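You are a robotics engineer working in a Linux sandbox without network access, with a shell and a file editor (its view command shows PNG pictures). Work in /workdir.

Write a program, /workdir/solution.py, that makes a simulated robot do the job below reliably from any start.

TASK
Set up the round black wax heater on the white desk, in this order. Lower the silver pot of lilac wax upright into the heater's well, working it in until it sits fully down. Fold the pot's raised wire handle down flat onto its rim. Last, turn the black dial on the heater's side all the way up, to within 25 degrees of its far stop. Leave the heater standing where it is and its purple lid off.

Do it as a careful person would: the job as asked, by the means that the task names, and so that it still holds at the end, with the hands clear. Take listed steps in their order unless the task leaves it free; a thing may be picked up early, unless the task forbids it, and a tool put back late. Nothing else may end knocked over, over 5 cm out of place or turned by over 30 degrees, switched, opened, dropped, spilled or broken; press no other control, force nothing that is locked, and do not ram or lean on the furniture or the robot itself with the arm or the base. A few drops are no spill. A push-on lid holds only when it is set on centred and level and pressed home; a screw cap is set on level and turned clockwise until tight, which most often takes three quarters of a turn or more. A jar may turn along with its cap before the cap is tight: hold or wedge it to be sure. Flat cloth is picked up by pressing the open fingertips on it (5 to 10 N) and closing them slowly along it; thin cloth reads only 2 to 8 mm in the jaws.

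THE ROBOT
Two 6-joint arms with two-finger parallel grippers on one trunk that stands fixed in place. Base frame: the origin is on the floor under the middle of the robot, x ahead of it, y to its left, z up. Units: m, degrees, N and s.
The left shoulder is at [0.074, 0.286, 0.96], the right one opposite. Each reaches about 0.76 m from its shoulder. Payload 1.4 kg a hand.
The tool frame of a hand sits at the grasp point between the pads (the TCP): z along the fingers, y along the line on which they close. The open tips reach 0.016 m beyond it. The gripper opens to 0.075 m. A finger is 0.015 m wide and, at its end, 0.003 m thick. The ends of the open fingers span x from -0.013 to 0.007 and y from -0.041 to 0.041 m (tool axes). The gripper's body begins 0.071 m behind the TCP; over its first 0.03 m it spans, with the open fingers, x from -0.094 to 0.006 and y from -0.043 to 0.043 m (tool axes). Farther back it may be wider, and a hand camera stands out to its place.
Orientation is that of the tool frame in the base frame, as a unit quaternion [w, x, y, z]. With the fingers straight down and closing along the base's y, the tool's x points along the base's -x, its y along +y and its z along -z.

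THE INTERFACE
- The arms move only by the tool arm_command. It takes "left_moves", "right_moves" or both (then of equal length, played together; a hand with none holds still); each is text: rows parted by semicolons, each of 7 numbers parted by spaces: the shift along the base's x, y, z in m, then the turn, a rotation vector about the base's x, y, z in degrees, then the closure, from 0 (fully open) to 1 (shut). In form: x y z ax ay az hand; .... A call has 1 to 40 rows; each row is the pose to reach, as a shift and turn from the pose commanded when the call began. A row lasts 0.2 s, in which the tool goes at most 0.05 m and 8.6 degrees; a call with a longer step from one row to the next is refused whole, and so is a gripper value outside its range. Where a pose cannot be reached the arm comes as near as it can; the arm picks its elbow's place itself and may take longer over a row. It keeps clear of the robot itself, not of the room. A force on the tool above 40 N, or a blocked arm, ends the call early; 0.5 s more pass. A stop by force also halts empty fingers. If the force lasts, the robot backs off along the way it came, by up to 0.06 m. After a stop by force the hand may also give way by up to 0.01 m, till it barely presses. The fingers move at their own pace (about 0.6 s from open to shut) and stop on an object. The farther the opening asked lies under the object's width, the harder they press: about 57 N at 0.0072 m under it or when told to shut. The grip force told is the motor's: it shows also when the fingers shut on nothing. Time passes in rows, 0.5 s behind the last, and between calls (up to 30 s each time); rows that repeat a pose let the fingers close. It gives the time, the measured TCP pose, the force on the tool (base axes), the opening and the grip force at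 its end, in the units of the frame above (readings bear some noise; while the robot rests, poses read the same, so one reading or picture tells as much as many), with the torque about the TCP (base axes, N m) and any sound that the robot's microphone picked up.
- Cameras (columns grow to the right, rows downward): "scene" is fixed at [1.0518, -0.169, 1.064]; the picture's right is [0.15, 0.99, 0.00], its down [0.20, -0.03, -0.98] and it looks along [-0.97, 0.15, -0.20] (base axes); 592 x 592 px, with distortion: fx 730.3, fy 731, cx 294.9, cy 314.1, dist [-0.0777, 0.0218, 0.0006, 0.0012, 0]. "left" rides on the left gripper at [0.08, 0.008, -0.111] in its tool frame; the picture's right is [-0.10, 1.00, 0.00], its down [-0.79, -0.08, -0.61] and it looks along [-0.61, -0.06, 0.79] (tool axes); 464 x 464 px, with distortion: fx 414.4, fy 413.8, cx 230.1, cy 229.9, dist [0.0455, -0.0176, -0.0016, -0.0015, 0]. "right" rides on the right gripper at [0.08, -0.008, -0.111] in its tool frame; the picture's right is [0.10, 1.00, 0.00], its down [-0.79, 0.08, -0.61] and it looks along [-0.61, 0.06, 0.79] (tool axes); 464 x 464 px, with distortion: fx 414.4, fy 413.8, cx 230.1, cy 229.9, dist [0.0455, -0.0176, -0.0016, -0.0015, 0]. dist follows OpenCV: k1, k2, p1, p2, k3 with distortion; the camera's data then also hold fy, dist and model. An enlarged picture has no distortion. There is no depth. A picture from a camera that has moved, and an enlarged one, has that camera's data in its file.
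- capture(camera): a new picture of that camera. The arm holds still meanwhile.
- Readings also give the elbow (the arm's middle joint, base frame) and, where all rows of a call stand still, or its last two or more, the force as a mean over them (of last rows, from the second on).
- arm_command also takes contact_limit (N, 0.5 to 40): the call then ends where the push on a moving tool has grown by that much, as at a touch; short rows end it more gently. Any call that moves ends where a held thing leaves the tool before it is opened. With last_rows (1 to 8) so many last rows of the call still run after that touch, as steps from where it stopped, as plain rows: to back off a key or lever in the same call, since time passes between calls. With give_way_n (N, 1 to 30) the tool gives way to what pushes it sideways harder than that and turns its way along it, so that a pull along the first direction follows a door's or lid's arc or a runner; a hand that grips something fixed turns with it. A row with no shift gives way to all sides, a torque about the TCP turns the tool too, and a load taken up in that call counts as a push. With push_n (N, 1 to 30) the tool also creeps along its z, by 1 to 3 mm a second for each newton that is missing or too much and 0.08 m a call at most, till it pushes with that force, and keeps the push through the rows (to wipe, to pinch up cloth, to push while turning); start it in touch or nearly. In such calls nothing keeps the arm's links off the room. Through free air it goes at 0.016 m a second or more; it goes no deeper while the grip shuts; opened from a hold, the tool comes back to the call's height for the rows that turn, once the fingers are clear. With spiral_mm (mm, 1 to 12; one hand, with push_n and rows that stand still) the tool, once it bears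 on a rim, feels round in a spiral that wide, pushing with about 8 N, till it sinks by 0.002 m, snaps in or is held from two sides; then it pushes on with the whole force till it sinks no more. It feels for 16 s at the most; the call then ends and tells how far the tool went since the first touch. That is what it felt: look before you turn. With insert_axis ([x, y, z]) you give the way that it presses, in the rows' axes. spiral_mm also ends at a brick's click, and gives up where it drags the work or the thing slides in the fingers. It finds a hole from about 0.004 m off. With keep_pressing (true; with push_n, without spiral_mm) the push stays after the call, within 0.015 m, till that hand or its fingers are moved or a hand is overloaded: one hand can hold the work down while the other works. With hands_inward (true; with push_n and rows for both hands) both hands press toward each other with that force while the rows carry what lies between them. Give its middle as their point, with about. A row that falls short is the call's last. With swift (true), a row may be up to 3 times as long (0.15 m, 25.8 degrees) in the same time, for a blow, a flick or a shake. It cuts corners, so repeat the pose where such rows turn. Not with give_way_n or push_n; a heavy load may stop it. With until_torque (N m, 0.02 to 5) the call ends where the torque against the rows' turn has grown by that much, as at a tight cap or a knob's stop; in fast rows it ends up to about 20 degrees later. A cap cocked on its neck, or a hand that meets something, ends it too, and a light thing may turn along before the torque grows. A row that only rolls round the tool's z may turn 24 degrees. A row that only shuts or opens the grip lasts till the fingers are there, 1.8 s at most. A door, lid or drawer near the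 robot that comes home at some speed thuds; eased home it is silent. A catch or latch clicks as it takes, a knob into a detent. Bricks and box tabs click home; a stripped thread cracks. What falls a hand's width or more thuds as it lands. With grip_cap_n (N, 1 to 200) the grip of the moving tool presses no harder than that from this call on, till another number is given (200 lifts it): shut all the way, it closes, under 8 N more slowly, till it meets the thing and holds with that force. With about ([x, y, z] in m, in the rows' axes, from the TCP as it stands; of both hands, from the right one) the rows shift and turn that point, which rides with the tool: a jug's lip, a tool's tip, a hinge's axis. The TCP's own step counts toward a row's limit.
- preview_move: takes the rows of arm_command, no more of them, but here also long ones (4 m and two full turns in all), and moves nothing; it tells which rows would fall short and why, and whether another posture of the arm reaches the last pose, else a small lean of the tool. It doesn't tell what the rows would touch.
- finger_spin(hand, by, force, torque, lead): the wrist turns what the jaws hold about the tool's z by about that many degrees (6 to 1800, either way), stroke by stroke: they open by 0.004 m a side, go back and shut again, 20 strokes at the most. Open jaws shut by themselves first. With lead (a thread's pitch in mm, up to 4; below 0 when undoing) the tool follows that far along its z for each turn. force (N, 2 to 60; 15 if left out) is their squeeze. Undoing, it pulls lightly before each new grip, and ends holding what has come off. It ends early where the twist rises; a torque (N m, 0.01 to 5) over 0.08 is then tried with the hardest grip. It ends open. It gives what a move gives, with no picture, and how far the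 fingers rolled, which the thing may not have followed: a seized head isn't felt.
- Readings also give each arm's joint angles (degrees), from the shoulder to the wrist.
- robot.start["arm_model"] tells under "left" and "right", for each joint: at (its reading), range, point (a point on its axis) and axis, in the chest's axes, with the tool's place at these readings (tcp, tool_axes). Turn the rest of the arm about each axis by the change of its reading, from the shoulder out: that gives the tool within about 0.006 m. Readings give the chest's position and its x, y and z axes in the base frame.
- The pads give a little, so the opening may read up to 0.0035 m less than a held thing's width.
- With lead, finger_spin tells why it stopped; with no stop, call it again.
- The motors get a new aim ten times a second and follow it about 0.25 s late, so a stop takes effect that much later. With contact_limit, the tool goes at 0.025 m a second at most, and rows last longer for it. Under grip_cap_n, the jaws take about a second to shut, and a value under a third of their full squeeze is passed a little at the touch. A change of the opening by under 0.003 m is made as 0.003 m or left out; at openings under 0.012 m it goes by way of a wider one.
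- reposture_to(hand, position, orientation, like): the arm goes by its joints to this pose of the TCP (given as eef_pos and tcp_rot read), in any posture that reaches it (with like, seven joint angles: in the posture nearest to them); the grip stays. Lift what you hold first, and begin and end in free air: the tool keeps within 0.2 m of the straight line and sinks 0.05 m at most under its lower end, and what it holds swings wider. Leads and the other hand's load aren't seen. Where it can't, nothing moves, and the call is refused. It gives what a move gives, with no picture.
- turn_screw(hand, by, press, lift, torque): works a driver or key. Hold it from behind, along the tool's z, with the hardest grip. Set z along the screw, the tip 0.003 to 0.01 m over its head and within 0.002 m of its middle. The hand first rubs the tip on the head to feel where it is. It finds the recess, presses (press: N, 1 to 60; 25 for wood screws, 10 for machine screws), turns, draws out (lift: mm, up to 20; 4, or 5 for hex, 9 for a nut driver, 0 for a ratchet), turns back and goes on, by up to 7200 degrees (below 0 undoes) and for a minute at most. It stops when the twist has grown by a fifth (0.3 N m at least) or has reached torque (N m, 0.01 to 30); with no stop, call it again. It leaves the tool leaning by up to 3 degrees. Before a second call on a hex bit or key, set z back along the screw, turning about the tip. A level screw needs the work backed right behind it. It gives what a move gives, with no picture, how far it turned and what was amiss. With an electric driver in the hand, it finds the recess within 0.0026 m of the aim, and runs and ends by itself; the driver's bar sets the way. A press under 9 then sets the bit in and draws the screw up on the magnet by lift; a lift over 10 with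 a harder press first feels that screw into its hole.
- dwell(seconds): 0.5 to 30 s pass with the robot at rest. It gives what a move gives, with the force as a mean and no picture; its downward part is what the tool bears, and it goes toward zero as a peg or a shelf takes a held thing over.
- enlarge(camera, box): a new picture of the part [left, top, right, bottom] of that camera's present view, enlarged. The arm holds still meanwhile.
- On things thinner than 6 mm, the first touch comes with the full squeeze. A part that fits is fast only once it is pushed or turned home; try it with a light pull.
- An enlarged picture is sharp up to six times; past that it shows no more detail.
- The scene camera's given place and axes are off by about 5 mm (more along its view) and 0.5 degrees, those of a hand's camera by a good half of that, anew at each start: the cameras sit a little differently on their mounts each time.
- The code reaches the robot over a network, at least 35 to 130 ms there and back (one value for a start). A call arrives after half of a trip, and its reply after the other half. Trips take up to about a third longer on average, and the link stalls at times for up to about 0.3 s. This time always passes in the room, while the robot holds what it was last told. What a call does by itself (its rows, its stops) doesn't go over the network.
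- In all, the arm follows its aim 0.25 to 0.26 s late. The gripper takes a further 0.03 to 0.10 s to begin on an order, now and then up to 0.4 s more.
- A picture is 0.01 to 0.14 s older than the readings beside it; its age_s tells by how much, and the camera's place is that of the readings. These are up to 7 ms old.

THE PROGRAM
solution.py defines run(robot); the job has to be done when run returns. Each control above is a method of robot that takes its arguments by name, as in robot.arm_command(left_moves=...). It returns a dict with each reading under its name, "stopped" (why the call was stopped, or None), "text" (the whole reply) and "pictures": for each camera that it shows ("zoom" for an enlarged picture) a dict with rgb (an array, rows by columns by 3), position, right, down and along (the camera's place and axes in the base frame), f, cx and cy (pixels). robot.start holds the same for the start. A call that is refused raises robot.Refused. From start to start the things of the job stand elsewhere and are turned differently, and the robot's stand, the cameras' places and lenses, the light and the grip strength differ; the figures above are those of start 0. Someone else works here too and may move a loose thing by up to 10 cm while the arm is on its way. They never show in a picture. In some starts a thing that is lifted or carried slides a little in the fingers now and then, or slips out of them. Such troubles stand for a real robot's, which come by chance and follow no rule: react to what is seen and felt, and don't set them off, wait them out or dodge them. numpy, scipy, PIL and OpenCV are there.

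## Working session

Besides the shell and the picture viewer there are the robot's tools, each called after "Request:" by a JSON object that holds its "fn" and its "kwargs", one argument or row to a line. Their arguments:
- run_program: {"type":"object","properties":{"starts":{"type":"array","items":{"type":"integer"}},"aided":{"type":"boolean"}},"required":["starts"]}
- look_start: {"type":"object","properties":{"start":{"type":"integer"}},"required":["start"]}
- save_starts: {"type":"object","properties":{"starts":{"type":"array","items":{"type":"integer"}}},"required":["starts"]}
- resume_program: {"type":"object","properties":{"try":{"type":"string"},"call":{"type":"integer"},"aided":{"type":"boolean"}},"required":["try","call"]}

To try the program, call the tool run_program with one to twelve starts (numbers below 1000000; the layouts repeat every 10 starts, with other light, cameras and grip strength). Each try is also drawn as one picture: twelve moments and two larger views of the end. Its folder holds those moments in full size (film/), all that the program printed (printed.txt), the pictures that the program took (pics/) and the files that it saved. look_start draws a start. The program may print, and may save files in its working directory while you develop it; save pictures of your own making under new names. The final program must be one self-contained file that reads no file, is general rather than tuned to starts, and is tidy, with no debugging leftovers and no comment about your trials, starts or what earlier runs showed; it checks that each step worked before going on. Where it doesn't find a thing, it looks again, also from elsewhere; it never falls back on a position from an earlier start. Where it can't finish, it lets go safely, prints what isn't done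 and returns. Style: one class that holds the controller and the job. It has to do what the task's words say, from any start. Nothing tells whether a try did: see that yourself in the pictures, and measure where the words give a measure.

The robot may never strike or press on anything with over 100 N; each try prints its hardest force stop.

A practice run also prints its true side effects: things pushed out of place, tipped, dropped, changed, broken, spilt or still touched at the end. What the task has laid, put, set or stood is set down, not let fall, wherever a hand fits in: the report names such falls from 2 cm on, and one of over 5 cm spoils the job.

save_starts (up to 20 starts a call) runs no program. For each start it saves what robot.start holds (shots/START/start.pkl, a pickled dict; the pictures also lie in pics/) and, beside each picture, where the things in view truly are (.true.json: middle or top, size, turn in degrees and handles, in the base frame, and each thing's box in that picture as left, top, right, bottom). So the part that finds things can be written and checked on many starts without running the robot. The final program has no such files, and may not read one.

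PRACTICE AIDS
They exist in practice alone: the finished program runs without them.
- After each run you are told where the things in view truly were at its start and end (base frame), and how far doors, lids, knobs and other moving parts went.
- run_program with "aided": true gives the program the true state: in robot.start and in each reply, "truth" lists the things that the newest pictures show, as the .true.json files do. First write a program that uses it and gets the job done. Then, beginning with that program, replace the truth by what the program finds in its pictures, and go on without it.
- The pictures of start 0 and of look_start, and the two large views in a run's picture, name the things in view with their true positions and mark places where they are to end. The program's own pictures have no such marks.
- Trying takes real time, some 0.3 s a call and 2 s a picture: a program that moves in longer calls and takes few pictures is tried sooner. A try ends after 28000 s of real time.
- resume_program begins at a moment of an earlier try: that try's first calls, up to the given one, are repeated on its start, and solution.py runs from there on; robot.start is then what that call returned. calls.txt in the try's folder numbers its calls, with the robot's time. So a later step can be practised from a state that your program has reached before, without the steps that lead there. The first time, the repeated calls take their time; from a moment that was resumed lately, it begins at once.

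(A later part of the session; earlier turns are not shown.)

```bash
cd /workdir && cat src/c_job.py
```

```text
# ---------------------------------------------------------------- the job

class WaxHeaterJob:
    """Controls both arms and does the three steps.

    The arms are soft and their readings are some millimetres and degrees off, so whatever
    a hand is to touch is measured by that hand's own camera just before.
    """

    def __init__(self, robot):
        self.robot = robot
        self.readings = dict(robot.start)
        chest = np.array(robot.start["chest position"])
        self.arms = {hand: read_arm(robot.start["arm_model"][hand], chest) for hand in OTHER}
        self.first_pictures = robot.start["pictures"]
        self.first_poses = {hand: self.pose(hand) for hand in OTHER}
        self.closure = {hand: 0.0 for hand in OTHER}
        self.well = None        # middle of the well's mouth
        self.wells = {}         # the well as each watching camera sees it
        self.worker = None      # the hand that handles the pot
        self.picked_at = None   # where that hand took the pot, as long as it holds it
        self.hinge_yaw = None   # direction of the handle's hinge once the pot is in the well

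    def run(self):
        steps = [("lowering the pot into the well", self.seat_pot),
                 ("folding the handle", self.fold_handle),
                 ("turning the dial up", self.turn_dial)]
        try:
            while steps:
                steps[0][1]()
                steps.pop(0)
            print("Done: the pot is seated, its handle is flat and the dial is turned up.")
        except (RuntimeError, self.robot.Refused) as trouble:
            print(f"Not done: {', '.join(name for name, _ in steps)} ({trouble}).")
        self.withdraw()

    # ------------------------------------------------------------ controller

    def call(self, control, **arguments):
        reply = getattr(self.robot, control)(**arguments)
        self.readings.update(reply)
        return reply

    def pose(self, hand):
        w, x, y, z = self.readings[f"{hand}_tcp_rot"]
        return np.array(self.readings[f"{hand}_eef_pos"], float), Rotation.from_quat([x, y, z, w]).as_matrix()

    def opening(self, hand):
        return self.readings[f"{hand}_width"]

    def radial(self, hand, point):
        """The bearing of a point from the arm's base."""
        return bearing(point - self.arms[hand].points[0])

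    def reaches(self, hand, *poses):
        return all(solve(self.arms[hand], pose) is not None for pose in poses)

    def play(self, hand, rows, **options):
        """Sends rows of shift and turn vector; tells whether they ran to their end."""
        text = "; ".join(" ".join(f"{value:.4f}" for value in (*row, self.closure[hand])) for row in rows)
        return not self.call("arm_command", **{f"{hand}_moves": text}, **options)["stopped"]

    def move(self, hand, *poses, step=0.035, turn=8.0, **options):
        """Goes straight from pose to pose, easing in and out; tells whether nothing stopped it.

        The rows start from the measured pose, so the sag of the arm stays made up for.
        """
        knots = [self.pose(hand), *poses]
        legs = [turn_vector(b[1] @ a[1].T) for a, b in zip(knots, knots[1:])]
        marks = np.cumsum([0] + [max(np.linalg.norm(b[0] - a[0]) / step, np.linalg.norm(leg) / turn, 1e-3)
                                 for a, b, leg in zip(knots, knots[1:], legs)])
        times = np.linspace(0, 1, int(np.ceil(1.5 * marks[-1])) + 1)
        path = []
        for share in np.interp(times ** 2 * (3 - 2 * times) * marks[-1], marks, range(len(marks))):
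            index = min(int(share), len(legs) - 1)
            (start, axes), end, part = knots[index], knots[index + 1][0], share - index
            path.append((start + part * (end - start), turn_matrix(part * legs[index]) @ axes))
        path.append(path[-1])
        for first in range(0, len(path) - 1, 40):
            origin, axes = path[first]
            rows = [np.r_[place - origin, turn_vector(turn @ axes.T)] for place, turn in path[first + 1:first + 41]]
            if not self.play(hand, rows, **options):
                return False
        return True

    def settle(self, hand, pose, within=0.002):
        """Takes out what the joints' friction has left of the way to a pose in free air."""
        for _ in range(3):
            if np.linalg.norm(self.pose(hand)[0] - pose[0]) < within or not self.move(hand, pose):
                break

    def swing(self, hand, pose):
        """Goes to a pose in free air by the joints, which keeps them within their limits."""
        arm = self.arms[hand]
        start, goal = np.array(self.readings[f"{hand}_joint angles"])[arm.live], solve(arm, pose)
        if goal is None:
            raise RuntimeError(f"the {hand} arm can't reach where it has to go")
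        count = int(np.abs(goal - start).max() / 8) + 1
        path = [forward(arm, joints)[0] for joints in np.linspace(start, goal, count + 1)[1:]]
        if not self.move(hand, *path) and not self.move(hand, pose):
            raise RuntimeError(f"the {hand} arm was stopped on its way")

    def grip(self, hand, closure, **options):
        self.closure[hand] = closure
        self.play(hand, np.zeros((3, 6)), **options)

    def park(self, hand):
        azimuth = PARKED_AT[hand]
        place = level(self.arms[hand].points[0]) + 0.25 * heading(azimuth) + (DESK_MIDDLE[2] + 0.26) * UP
        self.swing(hand, (place, hand_turn(azimuth, 0)))

    def withdraw(self):
        """Sets down whatever is still held, lets go and takes both hands clear."""
        try:
            if self.picked_at is not None:
                self.put_back()
            for hand in OTHER:
                self.grip(hand, 0.0)
                clear = backed(self.pose(hand), 0.08)
                if self.pose(hand)[0][2] < DESK_MIDDLE[2] + 0.18 and self.reaches(hand, clear):
                    self.move(hand, clear)
                self.park(hand)
        except (RuntimeError, self.robot.Refused) as trouble:
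            print(f"The hands may not be clear ({trouble}).")

    # ------------------------------------------------------------ cameras

    def camera(self, name, pose=None):
        """A camera's data as it stands now, or as it would with its hand at a pose."""
        data = dict(self.first_pictures[name])
        if name in OTHER:
            (first_place, first_turn), (place, turn) = self.first_poses[name], pose or self.pose(name)
            change = turn @ first_turn.T
            data["position"] = place + change @ (data["position"] - first_place)
            data.update({axis: change @ data[axis] for axis in ("right", "down", "along")})
        return data

    def picture(self, name):
        return self.call("capture", camera=name)["pictures"][name]

    def close_up(self, name, point, size):
        """An enlarged picture that is about size metres wide around the point."""
        data = self.camera(name)
        whole = data["rgb"].shape[0]
        half = np.clip(size * pixels_per_metre(data, point) / 2, whole / 12, whole / 2)
        u, v = np.clip(project(data, point), half, whole - half)
        box = [int(u - half), int(v - half), int(u + half), int(v + half)]
        return self.call("enlarge", camera=name, box=box)["pictures"]["zoom"]

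    def look_pose(self, hand, point, turn, distance, above):
        """The pose from which the hand's camera sees the point so many degrees above the picture's middle."""
        data = self.camera(hand, (np.zeros(3), turn))
        ray = unit(data["along"] - np.tan(np.radians(above)) * data["down"])
        return point - distance * ray - data["position"], turn

    def look_at(self, hand, point, azimuth, tilts, distance, above):
        """Aims the hand's camera at the point, from as near to the azimuth as the arm can."""
        toward_base = wrap(self.radial(hand, point) - azimuth)
        for share, farther, tilt in product((0.0, 0.25, 0.5, 0.75, 1.0), (0.0, 0.04, 0.08), tilts):
            turn = hand_turn(azimuth + share * toward_base, tilt)
            pose = self.look_pose(hand, point, turn, distance + farther, above)
            if self.reaches(hand, pose):
                self.swing(hand, pose)
                return True
        return False

    def survey(self, examine, height):
        """Examines the desk with each camera, then with the hands' cameras from other places."""
        middle = DESK_MIDDLE + height * UP
        for name in ("scene", "right", "left"):
            found = examine(name, middle)
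            if found:
                return found
        for hand, side in (("right", -1), ("left", 1)):
            self.park(OTHER[hand])
            for shift in ([0.1, 0.1 * side, 0], [-0.08, 0, 0], [0.15, 0.25 * side, 0]):
                point = middle + shift
                if self.look_at(hand, point, self.radial(hand, point), (10, 0, 20), 0.42, 5):
                    found = examine(hand, point)
                    if found:
                        return found
        return None

    def see_well(self, name, guess, span=0.05):
        """The empty well near the guess. The scene camera is too far off to place a half-hidden one."""
        well = find_well(self.close_up(name, guess, 0.14 + 1.2 * span), guess, span, 0.04)
        return well if well and well.cover > (0.8 if name == "scene" else 0.6) else None

    def see_pot(self, name, guess, span=0.05, depth=0.04, normal=UP):
        """The pot near the guess, with the close-up that shows it."""
        picture = self.close_up(name, guess + 0.015 * UP, 0.15 + 1.2 * span)
        pot = find_pot(picture, guess, span, depth, normal)
        if pot:
            pot.picture, pot.camera = picture, name
            pot.wrist = backed(self.pose(name), WRIST)[0] if name in OTHER else None
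        return pot

    def locate_well(self):
        def examine(name, middle):
            rough = find_well(self.picture(name), middle, DESK_SPAN, 0.04)
            well = rough and self.see_well(name, rough.centre)
            if well and name == "scene":
                self.wells[name] = well
            return well

        self.wells = {}
        well = self.survey(examine, HEATER_HEIGHT)
        if not well:
            raise RuntimeError("the heater's empty well wasn't found")
        self.well = well.centre

    def locate_pot(self):
        """The pot with its handle, wherever it stands."""
        def examine(name, middle):
            rough = find_pot(self.picture(name), middle, DESK_SPAN, 0.035)
            pot = rough and self.see_pot(name, rough.centre, 0.08)
            if pot:
                pot.handle = find_handle(pot.picture, pot)
            return pot if pot and pot.cover > 0.55 else None

        pot = self.survey(examine, POT_HEIGHT + 0.01)
        if not pot:
            raise RuntimeError("the pot wasn't found standing upright")
        return pot

    # ------------------------------------------------------------ step 1: the pot

    def seat_pot(self):
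        self.locate_well()
        for _ in range(5):
            if self.take_pot() and self.insert_pot():
                return
            if self.picked_at is not None:
                self.put_back()
            if self.is_seated(self.sight_pot(SEAT_HEIGHT * UP)):
                return
        raise RuntimeError("the pot didn't get into the well")

    def carry_path(self, hand, grasp):
        """The poses that lift the pot, raise it beside the heater and bring it over the well."""
        away = level(grasp[0] - self.well)
        over = level(self.well) + (grasp[0][2] + HEATER_HEIGHT + 0.035) * UP
        beside = over + unit(away) * min(np.linalg.norm(away), 0.21)
        facing = bearing(grasp[1][:, 2])
        return [shifted(grasp, 0.035 * UP),
                *[(place, rotation(UP, self.radial(hand, place) - facing) @ grasp[1]) for place in (beside, over)]]

    def plan_grasp(self, pot):
        """The hand and pose that take the top of the handle with the pads flat on its arch.

        Where no arm reaches that, the jaws are set askew and turn the pot into line as they shut.
        """
        top = pot.centre + (HINGE_HEIGHT + ARCH_HEIGHT) * pot.normal
        choices = []
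        for hand in OTHER:
            radial = self.radial(hand, top)
            for askew in range(-40, 41, 10):
                off_radial = wrap(pot.handle.yaw + askew - radial, 180)
                choices += [(tilt + 1.5 * abs(askew) + 0.2 * abs(off_radial) - 15 * (hand == self.worker),
                             hand, radial + off_radial, tilt) for tilt in range(25, 71, 5)]
        for _, hand, azimuth, tilt in sorted(choices):
            turn = tipping(pot.normal) @ hand_turn(azimuth, tilt)
            grasp = top + turn @ [0.003, 0.0, 0.003], turn
            if pot.camera == hand:
                grasp = corrected(grasp, pot)
            lens = self.camera(hand, grasp)["position"] - self.well
            if np.linalg.norm(level(lens)) < 0.13 and lens[2] < 0.035:
                continue
            stretched = shifted(grasp, 0.012 * heading(self.radial(hand, top)))
            loaded = [shifted(pose, 0.025 * UP) for pose in self.carry_path(hand, grasp)]
            if self.reaches(hand, stretched, backed(grasp, 0.05), *loaded):
                return hand, grasp
        raise RuntimeError("neither arm reaches the pot's handle")

    def watch_well(self, hand):
        """Posts a hand where its camera overlooks the well, out of the other arm's way."""
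        azimuth = self.radial(hand, self.well) + (25 if hand == "right" else -25)
        self.look_at(hand, self.well, azimuth, (18, 12, 6, 0), 0.39, 8)

    def take_pot(self):
        """Grips the handle and brings the pot over the well; tells whether it got there."""
        pot = self.locate_pot()
        hand, grasp = self.plan_grasp(pot)
        watcher = None
        for _ in range(5):
            self.worker = hand
            if watcher != OTHER[hand]:
                watcher = OTHER[hand]
                self.watch_well(watcher)
            self.look_at(hand, pot.centre, bearing(grasp[1][:, 2]), (30, 22, 14), 0.28, 14)
            expected, pot = pot, self.see_pot(hand, pot.centre, 0.13)
            if not pot:
                return False
            pot.handle = find_handle(pot.picture, pot)
            hand, grasp = self.plan_grasp(pot)
            if (hand == self.worker and np.linalg.norm(pot.centre - expected.centre) < 0.04
                    and abs(wrap(pot.handle.yaw - expected.handle.yaw, 180)) < 15):
                break
        else:
            return False

        if not self.move(hand, backed(grasp, 0.05), grasp, step=0.025):
            self.release()
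            return False
        self.settle(hand, grasp)
        self.grip(hand, 1.0, grip_cap_n=200)
        if not self.holds_wire():
            self.release()
            return False
        self.picked_at = grasp = self.pose(hand)
        well = self.see_well(watcher, self.well)
        if not well:
            self.release()
< truncated lines 314-335 >
...     """Sets the held pot down where it was taken."""
        hand, place = self.worker, self.picked_at
        here, (lifted, beside, over) = self.pose(hand), self.carry_path(hand, place)
        if np.linalg.norm(here[0] - place[0]) > 0.01:
            self.move(hand, shifted(here, max(over[0][2] - here[0][2], 0.0) * UP), beside, lifted, step=0.02)
            self.move(hand, shifted(place, -0.02 * UP), step=0.008)
        self.release()

    def sight_pot(self, expected, span=0.02):
        """The pot's mouth as seen from the well's.

        Each camera counts most across its view, and only where it agrees with the first one.
        """
        weights, offsets, normals = [], [], []
        for name, well in self.wells.items():
            frame = np.eye(3) if name == "scene" else tipping(well.normal)
            pot = self.see_pot(name, well.centre + frame @ expected, span, max(span, 0.02), frame[:, 2])
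            if pot and all(np.linalg.norm(frame.T @ (pot.centre - well.centre) - other) < 0.008 for other in offsets):
                ray = frame.T @ unit(pot.centre - pot.eye)
                weights.append(pot.cover ** 4 * (np.eye(3) - 0.9 * np.outer(ray, ray)))
                offsets.append(frame.T @ (pot.centre - well.centre))
                normals.append(pot.cover ** 4 * tipping(well.normal).T @ pot.normal)
        if not weights:
            return None
        offset = np.linalg.solve(sum(weights), sum(weight @ offset for weight, offset in zip(weights, offsets)))
        normal = unit(sum(normals))
        return SimpleNamespace(mouth=offset, foot=offset - POT_HEIGHT * normal, normal=normal,
                               tilt=angle_between(normal, UP))

    @staticmethod
    def is_seated(pot):
        return bool(pot) and pot.mouth[2] < SEAT_HEIGHT + 0.0025 and pot.tilt < 2.5 and np.linalg.norm(level(pot.mouth)) < 0.008

    def nudge(self, pot, shift):
        """Shifts the held pot and sights it again."""
        self.move(self.worker, shifted(self.pose(self.worker), shift), step=0.008)
        return self.holds_wire() and (self.sight_pot(pot.mouth + shift) or self.sight_pot(pot.mouth, 0.05))

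    def centre_pot(self, pot):
        """Brings the hanging pot upright, with its foot just over the middle of the well."""
        hand, tipped = self.worker, 0.0
        for _ in range(8):
            miss = np.linalg.norm(level(pot.foot))
            place, turn = self.pose(hand)
            lean = turn_vector(tipping(pot.normal)) @ turn[:, 1]
            upright = abs(lean) < 1.5 or abs(tipped + lean) > 10
            if miss < 0.0015 and upright and 0.003 < pot.foot[2] < 0.018:
                break
            if not upright and pot.foot[2] > 0.008:
                tipped += lean
                self.move(hand, turned((place, turn), rotation(turn[:, 1], -lean), place - (POT_HEIGHT + ARCH_HEIGHT) * UP))
            pot = self.nudge(pot, (0.011 if miss < 0.008 else 0.022) * UP - pot.foot)
            if not pot:
                break
        return pot

    def lower_pot(self, pot):
        """Lowers the centred pot until it is fully down, or until it catches on the well's edge."""
        hanging = pot.tilt
        for _ in range(5):
            if pot.foot[2] < -0.012:
                break
            pot = self.nudge(pot, -level(pot.foot) - 0.014 * UP)
            if not pot or pot.tilt > hanging + 4:
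                return pot
        for rock in (0.0, 0.004, 0.006, 0.006):
            if rock:
                here = self.pose(self.worker)
                self.move(self.worker, *[shifted(here, rock * heading(a)) for a in range(0, 721, 60)], here, step=0.006)
            pot.mouth, way = SEAT_HEIGHT * UP, SEAT_HEIGHT * UP - pot.mouth
            self.move(self.worker, shifted(self.pose(self.worker), way - 0.015 * UP), step=0.008)
            pot = self.sight_pot(pot.mouth, 0.03)
            if not pot or self.is_seated(pot) or pot.tilt > 8:
                break
        return pot

    def insert_pot(self):
        """Works the held pot into the well and lets go; tells whether it sits fully down."""
        self.hinge_yaw = bearing(np.cross(self.pose(self.worker)[1][:, 1], UP))
        pot = self.sight_pot((POT_HEIGHT + 0.03) * UP, 0.05)
        for _ in range(3):
            pot = pot and self.centre_pot(pot)
            pot = pot and self.lower_pot(pot)
            if not pot:
                break
            if self.is_seated(pot):
                self.release()
                return self.is_seated(self.sight_pot(pot.mouth))
            pot = self.nudge(pot, (0.03 - pot.foot[2]) * UP)
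        if not self.holds_wire():
            self.release()
        return False

    # ------------------------------------------------------------ step 2: the handle

    def see_handle(self, hand):
        """The seated pot and its handle, seen low and along the hinge, where the wire is clear of the rim."""
        self.closure[hand] = 0.0
        azimuth, views = self.radial(hand, self.well), []
        if self.hinge_yaw is not None:
            azimuth += wrap(self.hinge_yaw - azimuth, 180)
        for aside in (0, 20, -20):
            self.look_at(hand, self.well, azimuth + aside, (42, 35, 28, 20), 0.26, 15)
            pot = self.see_pot(hand, self.well)
            if pot:
                pot.handle = find_handle(pot.picture, pot, self.hinge_yaw)
                views.append(pot)
                if pot.handle.score > 0.42:
                    break
        if not views:
            raise RuntimeError("the seated pot wasn't seen")
        return max(views, key=lambda view: view.handle.score)

    @staticmethod
    def sweep_path(pot, ahead, leans, turn):
        """The poses that bring the flank of the shut fingers down to the wire's arc and along it by these leans."""
        ahead = unit(ahead - (ahead @ pot.normal) * pot.normal)
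        slant, flank = unit(ahead + pot.normal), unit(ahead - pot.normal)
        corners = TIP_CORNERS @ turn.T
        edge = corners[np.argsort(corners @ flank)[2:]].mean(0)
        places = []
        for lean in leans:
            wire = pot.centre + HINGE_HEIGHT * pot.normal + ARCH_HEIGHT * (
                np.sin(np.radians(lean)) * ahead + np.cos(np.radians(lean)) * pot.normal)
            places.append(wire - np.interp(lean, [0, 90], [0.022, 0.011]) * slant - WIRE / 2 * flank - edge)
        if leans[-1] >= 90:
            places.append(places[-1] - 0.014 * pot.normal)
        return [corrected((place, turn), pot) for place in (places[0] + 0.03 * pot.normal, *places)]

    def push_handle(self, hand, pot, toward, lean):
        """Sweeps the handle over to this lean on one side, after a look with the hand turned as it will push."""
        across = np.cross(pot.normal, pot.handle.hinge)
        side = np.sign(across @ toward)
        ahead, leans = side * across, np.linspace(side * pot.handle.lean - 18, lean, 12)
        for tilt in (15, 25, 5, 35):
            turn = (rotation(np.cross(pot.normal, ahead), 25) @ tipping(pot.normal)
                    @ hand_turn(self.radial(hand, pot.centre), tilt))
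            look, path = self.look_pose(hand, pot.centre, turn, 0.26, 15), self.sweep_path(pot, ahead, leans, turn)
            if self.reaches(hand, look, path[0], path[1], path[-1]):
                break
        else:
            raise RuntimeError("the arm doesn't reach the handle")
        self.closure[hand] = 1.0
        self.move(hand, look)
        pot = self.see_pot(hand, pot.centre) or pot
        above, behind, *sweep = self.sweep_path(pot, ahead, leans, turn)
        overhead = (pot.centre[2] + 0.105) * UP
        self.move(hand, (level(above[0]) + overhead, turn))
        self.move(hand, above, behind, step=0.015)
        self.settle(hand, behind)
        self.move(hand, *sweep, step=0.008)
        here = self.pose(hand)
        clear = level(here[0]) + overhead, turn
        self.move(hand, shifted(here, 0.025 * pot.normal - 0.01 * ahead), clear, step=0.02)
        self.settle(hand, clear, 0.008)
        self.move(hand, shifted(self.pose(hand), -0.08 * heading(self.radial(hand, pot.centre))))

    def fold_handle(self):
        """Nothing shows which way the handle folds: the other way it stops after some ten degrees."""
        hand = self.worker
        self.park(OTHER[hand])
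        toward, trials, presses = None, 0, 0
        while trials < 8 and presses < 6:
            pot = self.see_handle(hand)
            lean, across = pot.handle.lean, np.cross(pot.normal, pot.handle.hinge)
            if abs(lean) > (85 if presses < 2 else 80):
                return
            if abs(lean) < 45:
                self.hinge_yaw = pot.handle.yaw
            if abs(lean) > 13:
                self.push_handle(hand, pot, lean * across, 90)
                presses += 1
            else:
                toward = across if toward is None else -toward
                self.push_handle(hand, pot, toward, 26 + 2 * trials)
                trials += 1
        raise RuntimeError("the handle doesn't lie flat")

    # ------------------------------------------------------------ step 3: the dial

    def search_dial(self):
        """Looks round the heater; gives the hand that saw the dial, the dial and the pot as seen with it."""
        for hand, aside in (("right", 50), ("right", 0), ("left", -50), ("left", 0), ("right", 75), ("left", -75)):
            self.park(OTHER[hand])
            self.closure[hand] = 0.0
            self.look_at(hand, self.well, self.radial(hand, self.well) + aside, (28, 22, 16), 0.35, 0)
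            pot = self.see_pot(hand, self.well)
            if not pot:
                continue
            middle, facing = pot.centre - DIAL_DROP * pot.normal, bearing(pot.centre - pot.eye)
            picture, dials = self.close_up(hand, middle - 0.08 * heading(facing), 0.17), []
            for azimuth in facing + np.arange(-45, 46, 15):
                inward = tipping(pot.normal) @ heading(azimuth)
                guess = middle - DIAL_OUT * inward
                dial = find_dial(picture, guess, inward, pot.normal, 0.035)
                if dial and np.linalg.norm(dial.centre - guess) < 0.03:
                    dials.append((dial, guess, inward))
            if dials:
                dial, guess, inward = max(dials, key=lambda found: found[0].score)
                ray = unit(dial.centre - pot.eye)
                dial.centre = dial.centre + ray * ((guess - dial.centre) @ inward) / (ray @ inward)
                dial.inward = unit(level(middle - dial.centre))
                return hand, dial, pot
        raise RuntimeError("the dial wasn't found")

    @staticmethod
    def pinch_pose(dial, roll, depth):
        """The pose with the fingertips beside the dial, so deep behind its face and rolled about its axis."""
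        turn = hand_turn(bearing(dial.inward), 35)
        place = dial.centre + depth * dial.inward - 0.002 * UP - turn @ TIP_CORNERS[:2].mean(0)
        return turned((place, turn), rotation(dial.inward, roll), dial.centre)

    def see_dial(self, hand, dial):
        picture = self.close_up(hand, dial.centre, 0.09)
        found = find_dial(picture, dial.centre, dial.inward, UP, 0.045)
        if not found or np.linalg.norm(found.centre - dial.centre) > 0.035:
            return None
        found.centre, found.inward = dial_centre(picture, found.centre, dial.inward), dial.inward
        return None if found.centre is None else found

    def face_dial(self, hand, dial, roll, depths):
        """Comes up to the dial at this roll, measuring it at each depth, and from farther off if need be."""
        for attempt in (depths, (-0.035, -0.018, -0.004), (-0.05, -0.03, -0.01)):
            for depth in attempt:
                self.move(hand, self.pinch_pose(dial, roll, depth))
                seen = self.see_dial(hand, dial)
                dial = seen or dial
            if seen:
                return seen
        raise RuntimeError("the dial was lost from sight")

    def stroke_dial(self, hand, dial, roll, by, shift, depth):
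        """Pinches the dial and rolls it on while the hand shifts; tells whether the jaws kept hold of it."""
        pinch = self.pinch_pose(dial, roll, depth)
        self.move(hand, pinch, step=0.01)
        self.settle(hand, pinch)
        self.grip(hand, 1.0, grip_cap_n=15)
        if self.opening(hand) > 1.6 * DIAL_RADIUS:
            here = self.pose(hand)
            pivot = dial.centre + here[0] - pinch[0]
            self.move(hand, *[shifted(turned(here, rotation(dial.inward, share * by), pivot), share * shift)
                              for share in np.linspace(0, 1, 9)[1:]], turn=5)
        held = self.opening(hand) > 1.6 * DIAL_RADIUS
        self.grip(hand, 0.25)
        self.move(hand, shifted(self.pose(hand), -(depth + 0.004) * dial.inward))
        return held

    def turn_dial(self):
        """Pinches the dial's sides from above and rolls the hand about its axis, stroke by stroke.

        The dial seems to drift as the hand rolls, and the heater slides easily. So the dial is measured
        from both ends of each stroke, which then follows that drift and takes back any slide.
        """
        hand, dial, view = self.search_dial()
        rolls = [roll for roll in range(-45, 46, 5)
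                 if self.reaches(hand, *[self.pinch_pose(dial, roll, depth) for depth in (-0.02, 0.02)])]
        if len(rolls) < 4:
            raise RuntimeError("the arm doesn't reach the dial")
        last = min(rolls[-2], 25)
        first = max(rolls[0], last - 50)
        approach = self.pinch_pose(dial, last, -0.035)
        dial.centre = dial.centre + corrected(approach, view)[0] - approach[0]
        self.closure[hand] = 0.25
        self.swing(hand, shifted(self.pinch_pose(dial, (first + last) / 2, -0.035), 0.04 * UP))
        end = self.face_dial(hand, dial, last, (-0.025, -0.002))
        self.move(hand, self.pinch_pose(end, last, -0.025))
        start = self.face_dial(hand, end, first, (-0.025, -0.002))
        home, drifts, depth, idle = start.centre, [], 0.012, 0
        while start.angle < DIAL_MAX - 6 and idle < 4 and len(drifts) < 20:
            drifts.append(end.centre - start.centre)
            drift, homeward = np.median(drifts, 0), np.clip(level(home - start.centre), -0.005, 0.005)
            before, by = start.angle, min(last - first, DIAL_MAX - start.angle)
            if not self.stroke_dial(hand, start, first, by, drift * by / (last - first) + homeward, depth):
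                depth = min(depth + 0.002, 0.018)
            end = self.face_dial(hand, end, last, (-0.002,))
            start.centre = end.centre - drift
            start = self.face_dial(hand, start, first, (-0.002,))
            idle = idle + 1 if start.angle < before + 5 else 0
        self.move(hand, shifted(self.pinch_pose(start, first, -0.035), 0.04 * UP))
        if start.angle < DIAL_MAX - 15:
            raise RuntimeError("the dial didn't turn all the way")


def run(robot):
    WaxHeaterJob(robot).run()
```

```bash
cd /workdir && cat src/d_dev.py; cat mk.sh; cat scan.py; ls runs
```

```text
import pickle, time, warnings
warnings.simplefilter('ignore')
np.set_printoptions(precision=3, suppress=True, linewidth=220)
LOG = open('log.txt', 'w')
def log(*a):
    print(*a, file=LOG, flush=True)
def mm(v): return '[' + ' '.join('%.1f' % x for x in np.asarray(v) * 1e3) + ']'
def dg(n): return '(%.1f %.1f)' % tuple(np.degrees(n[:2]))
class Dev(WaxHeaterJob):
    def __init__(s, robot):
        s.truth = {}; s.n = 0; s.calls = 0
        if 'arm_model' not in robot.start or len(robot.start.get('pictures') or {}) < 3:
            robot.start['arm_model'] = ARM_MODEL
            pics = {}
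            for c in ('scene', 'left', 'right'):
                r = robot.capture(camera=c); pics[c] = r['pictures'][c]; robot.start.update({k: v for k, v in r.items() if k != 'pictures'})
            robot.start['pictures'] = pics
        super().__init__(robot); s.note(robot.start)
    def note(s, r):
        for t in r.get('truth') or []:
            if isinstance(t, dict): s.truth[t['name']] = t
    def tr(s):
        T = s.truth
        try:
            w = np.array(T['wax heater']['centre']); p = np.array(T['wax pot']['centre'])
            return f"T pot-well {mm(p - w - [0, 0, 0.014])} tilt {T['wax pot']['tilt']} yaw {T['wax pot']['yaw']} h {T['pot handle']['now']} heater {w[:2]} dial {T.get('heater dial', {}).get('now')}"
        except KeyError: return ''
    def call(s, control, **a):
        r = super().call(control, **a); s.note(r); s.calls += 1
        extra = [f'{k}: {str(v)[:110]}' for k, v in r.items() if not k.startswith(('left_', 'right_', 'chest')) and k not in ('text', 'clock', 'truth', 'pictures') and v is not None and 'joints allow' not in k and k != 'taken' and 'of its own' not in k]
        if extra: log(f'   !! #{s.calls}', *extra)
        if control in ('capture', 'enlarge'):
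            s.n += 1; pic = list(r['pictures'].values())[0]
            import inspect
            names = [f.function for f in inspect.stack()[1:7]]
            s.last = f"{s.n:03d}_{a['camera'][0]}_" + next((n for n in names if n.startswith(('see_', 'search'))), 'pic') + '_' + next((n for n in names if n in ('sight_pot', 'see_handle', 'push_handle', 'take_pot', 'search_dial', 'turn_dial', 'examine')), '')
            pickle.dump({'pic': pic, 'st': {k: v for k, v in s.readings.items() if k not in ('pictures', 'text', 'truth', 'arm_model')}, 'truth': dict(s.truth), 'box': a.get('box')}, open(s.last + '.pkl', 'wb'))
        return r
    def move(s, hand, *poses, **k):
        import inspect
        who = [f.function for f in inspect.stack()[1:3]]
        ok = super().move(hand, *poses, **k); p, R = s.pose(hand)
        log(f"#{s.calls} t{s.readings['clock']:.0f} {hand[0]} {who[0]}<{who[1]}", p, 'err', mm(p - poses[-1][0]), np.round(turn_vector(R @ poses[-1][1].T), 0), 'F', s.readings[hand + '_force'], 'w', s.opening(hand), s.truth.get('wax heater', {}).get('centre', [])[:2] if 'dial' in who[0] else '')
        return ok
    def grip(s, hand, c, **k):
        p = s.pose(hand)[0]; super().grip(hand, c, **k)
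        log(f"#{s.calls} t{s.readings['clock']:.0f} {hand[0]} GRIP {c} w", s.opening(hand), s.readings[hand + '_grip_force'], 'moved', mm(s.pose(hand)[0] - p), s.tr() if 'dial' in [f.function for f in __import__('inspect').stack()[1:2]][0] else '')
    def see_well(s, name, guess, *a):
        w = super().see_well(name, guess, *a); T = s.truth.get('wax heater')
        log('  WELL', s.last, w and (f'{w.cover:.2f}', mm(w.centre - (np.array(T['centre']) + [0, 0, 0.044] if T else 0)), dg(w.normal)))
        return w
    def see_pot(s, name, guess, *a):
        w = super().see_pot(name, guess, *a); T = s.truth.get('wax pot')
        log('  POT ', s.last, w and (f'{w.cover:.2f}', mm(w.centre - (np.array(T['centre']) + [0, 0, 0.033] if T else 0)), dg(w.normal)), 'guess off', w and mm(w.centre - guess))
        return w
    def sight_pot(s, *a):
        p = super().sight_pot(*a)
        log(' SIGHT', p and f'mid {mm((p.mouth + p.foot) / 2 + [0, 0, 0.030])} foot {mm(p.foot)} tilt {np.round(np.degrees(p.normal[:2]), 1)}', s.tr())
        return p
    def plan_grasp(s, pot):
        hand, g = super().plan_grasp(pot); h = pot.handle
        log(' PLAN', hand, 'az %.0f tilt %.0f' % (bearing(g[1][:, 2]), angle_between(g[1][:, 2], -UP)), 'handle yaw %.0f lean %.0f score %.2f' % (h.yaw, h.lean, h.score), s.tr())
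        return hand, g
    def see_handle(s, *a):
        y = s.hinge_yaw; p = super().see_handle(*a); h = p.handle
        log(' HANDLE prior %.0f yaw %.0f lean %.1f score %.2f' % (y or 0, h.yaw, h.lean, h.score), s.tr())
        return p
    def search_dial(s):
        hand, d, v = super().search_dial(); inward = d.inward
        log(' DIAL0', hand, d.centre, 'angle %.0f score %.2f az %.1f' % (d.angle, d.score, bearing(inward)), s.tr())
        return hand, d, v
    def see_dial(s, hand, dial):
        d = super().see_dial(hand, dial)
        log('  DIAL', s.last, d and (mm(d.centre - dial.centre), mm(d.centre), 'angle %.0f score %.2f' % (d.angle + 120, d.score)), s.tr())
        return d
def run(robot):
    Dev(robot).run()
# mk.sh [final | extra.py]
cd /workdir
if [ "$1" = final ]; then cat src/a_head.py src/b_vision.py src/c_job.py > solution.py
else cat src/a_head.py src/b_vision.py src/c_job.py armmodel.py src/d_dev.py $1 > solution.py; fi
python3 -m py_compile solution.py
import sys,glob,re,collections
for d in sorted(sum([glob.glob(p) for p in sys.argv[1:]],[])):
    L=open(d+'/log.txt').read().split('\n')
    n=lambda s:sum(s in l for l in L)
    none=collections.Counter(re.sub(r'^\d+_','',l.split()[1]) for l in L if l.rstrip().split(' T ')[0].rstrip().endswith(('None','None guess off None')) and len(l.split())>1)
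    pots=[re.search(r'pot-well (\[.*?\])',l).group(1) for l in L if 'PLAN' in l and 'pot-well' in l]
    H=[re.search(r'lean (\S+)',l).group(1)+'/'+(re.search(r' h (\S+)',l) or [0,'?'])[1] for l in L if 'HANDLE' in l]
    W=[float(re.search(r'w (\S+)',l).group(1)) for l in L if 'stroke_dial<' in l and 0<float(re.search(r' w (\S+)',l).group(1))<0.05]
    print(d.split('/')[1],'hand',[l.split()[1][0] for l in L if 'PLAN' in l][-1:],'plans',n('PLAN'),'sights',n('SIGHT'),'putback',n('put_back<'),'rel',n('release<'),'H',' '.join(H),'strokes',len(W),'minw',min(W or [0]),'none',dict(none),'moved' if len(set(pots))>1 and pots[0][:4]!=pots[-1][:4] else '', pots[0] if pots and len(set(pots))>1 else '', pots[-1] if len(set(pots))>1 else '')
    for l in L:
        if '!!' in l: print('     ',l[:200])
002_start3
003_start1
003_start8
004_start1
005_start8
006_start8
007_start1
007_start8
008_start10
008_start4
009_start20
009_start22
009_start23
009_start25
009_start26
009_start27
009_start29
010_start21
010_start22
010_start25
010_start26
010_start27
010_start28
011_start21
011_start25
011_start26
011_start27
011_start28
012_start25
013_start21
013_start25
013_start26
013_start28
014_start21
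014_start26
014_start30
014_start31
014_start32
014_start33
015_start34
015_start35
015_start36
015_start37
015_start38
015_start39
015_start40
015_start41
015_start42
015_start43
015_start44
015_start45
```

```bash
cd /workdir && sed -n 305,345p src/c_job.py; sh mk.sh final; wc solution.py; awk 'length>120' solution.py | wc -l; python3 -m pyflakes solution.py 2>&1 | head
```

```text
        self.settle(hand, grasp)
        self.grip(hand, 1.0, grip_cap_n=200)
        if not self.holds_wire():
            self.release()
            return False
        self.picked_at = grasp = self.pose(hand)
        well = self.see_well(watcher, self.well)
        if not well:
            self.release()
            self.locate_well()
            return False
        self.wells = {watcher: well, **{name: seen for name, seen in self.wells.items() if name == "scene"}}
        for pose in self.carry_path(hand, grasp):
            self.move(hand, pose, step=0.02, turn=6)
            if self.holds_wire():
                self.settle(hand, pose, 0.008)
            if not self.holds_wire():
                self.release()
                return False
        return True

    def holds_wire(self):
        return 0.0006 < self.opening(self.worker) < 0.008

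    def release(self):
        self.grip(self.worker, 0.0)
        self.picked_at = None
        self.move(self.worker, shifted(backed(self.pose(self.worker), 0.05), 0.03 * UP))

    def put_back(self):
        """Sets the held pot down where it was taken."""
        hand, place = self.worker, self.picked_at
        here, (lifted, beside, over) = self.pose(hand), self.carry_path(hand, place)
        if np.linalg.norm(here[0] - place[0]) > 0.01:
            self.move(hand, shifted(here, max(over[0][2] - here[0][2], 0.0) * UP), beside, lifted, step=0.02)
            self.move(hand, shifted(place, -0.02 * UP), step=0.008)
        self.release()

    def sight_pot(self, expected, span=0.02):
        """The pot's mouth as seen from the well's.

 1116  6377 54113 solution.py
3
python3.13: No module named pyflakes
```

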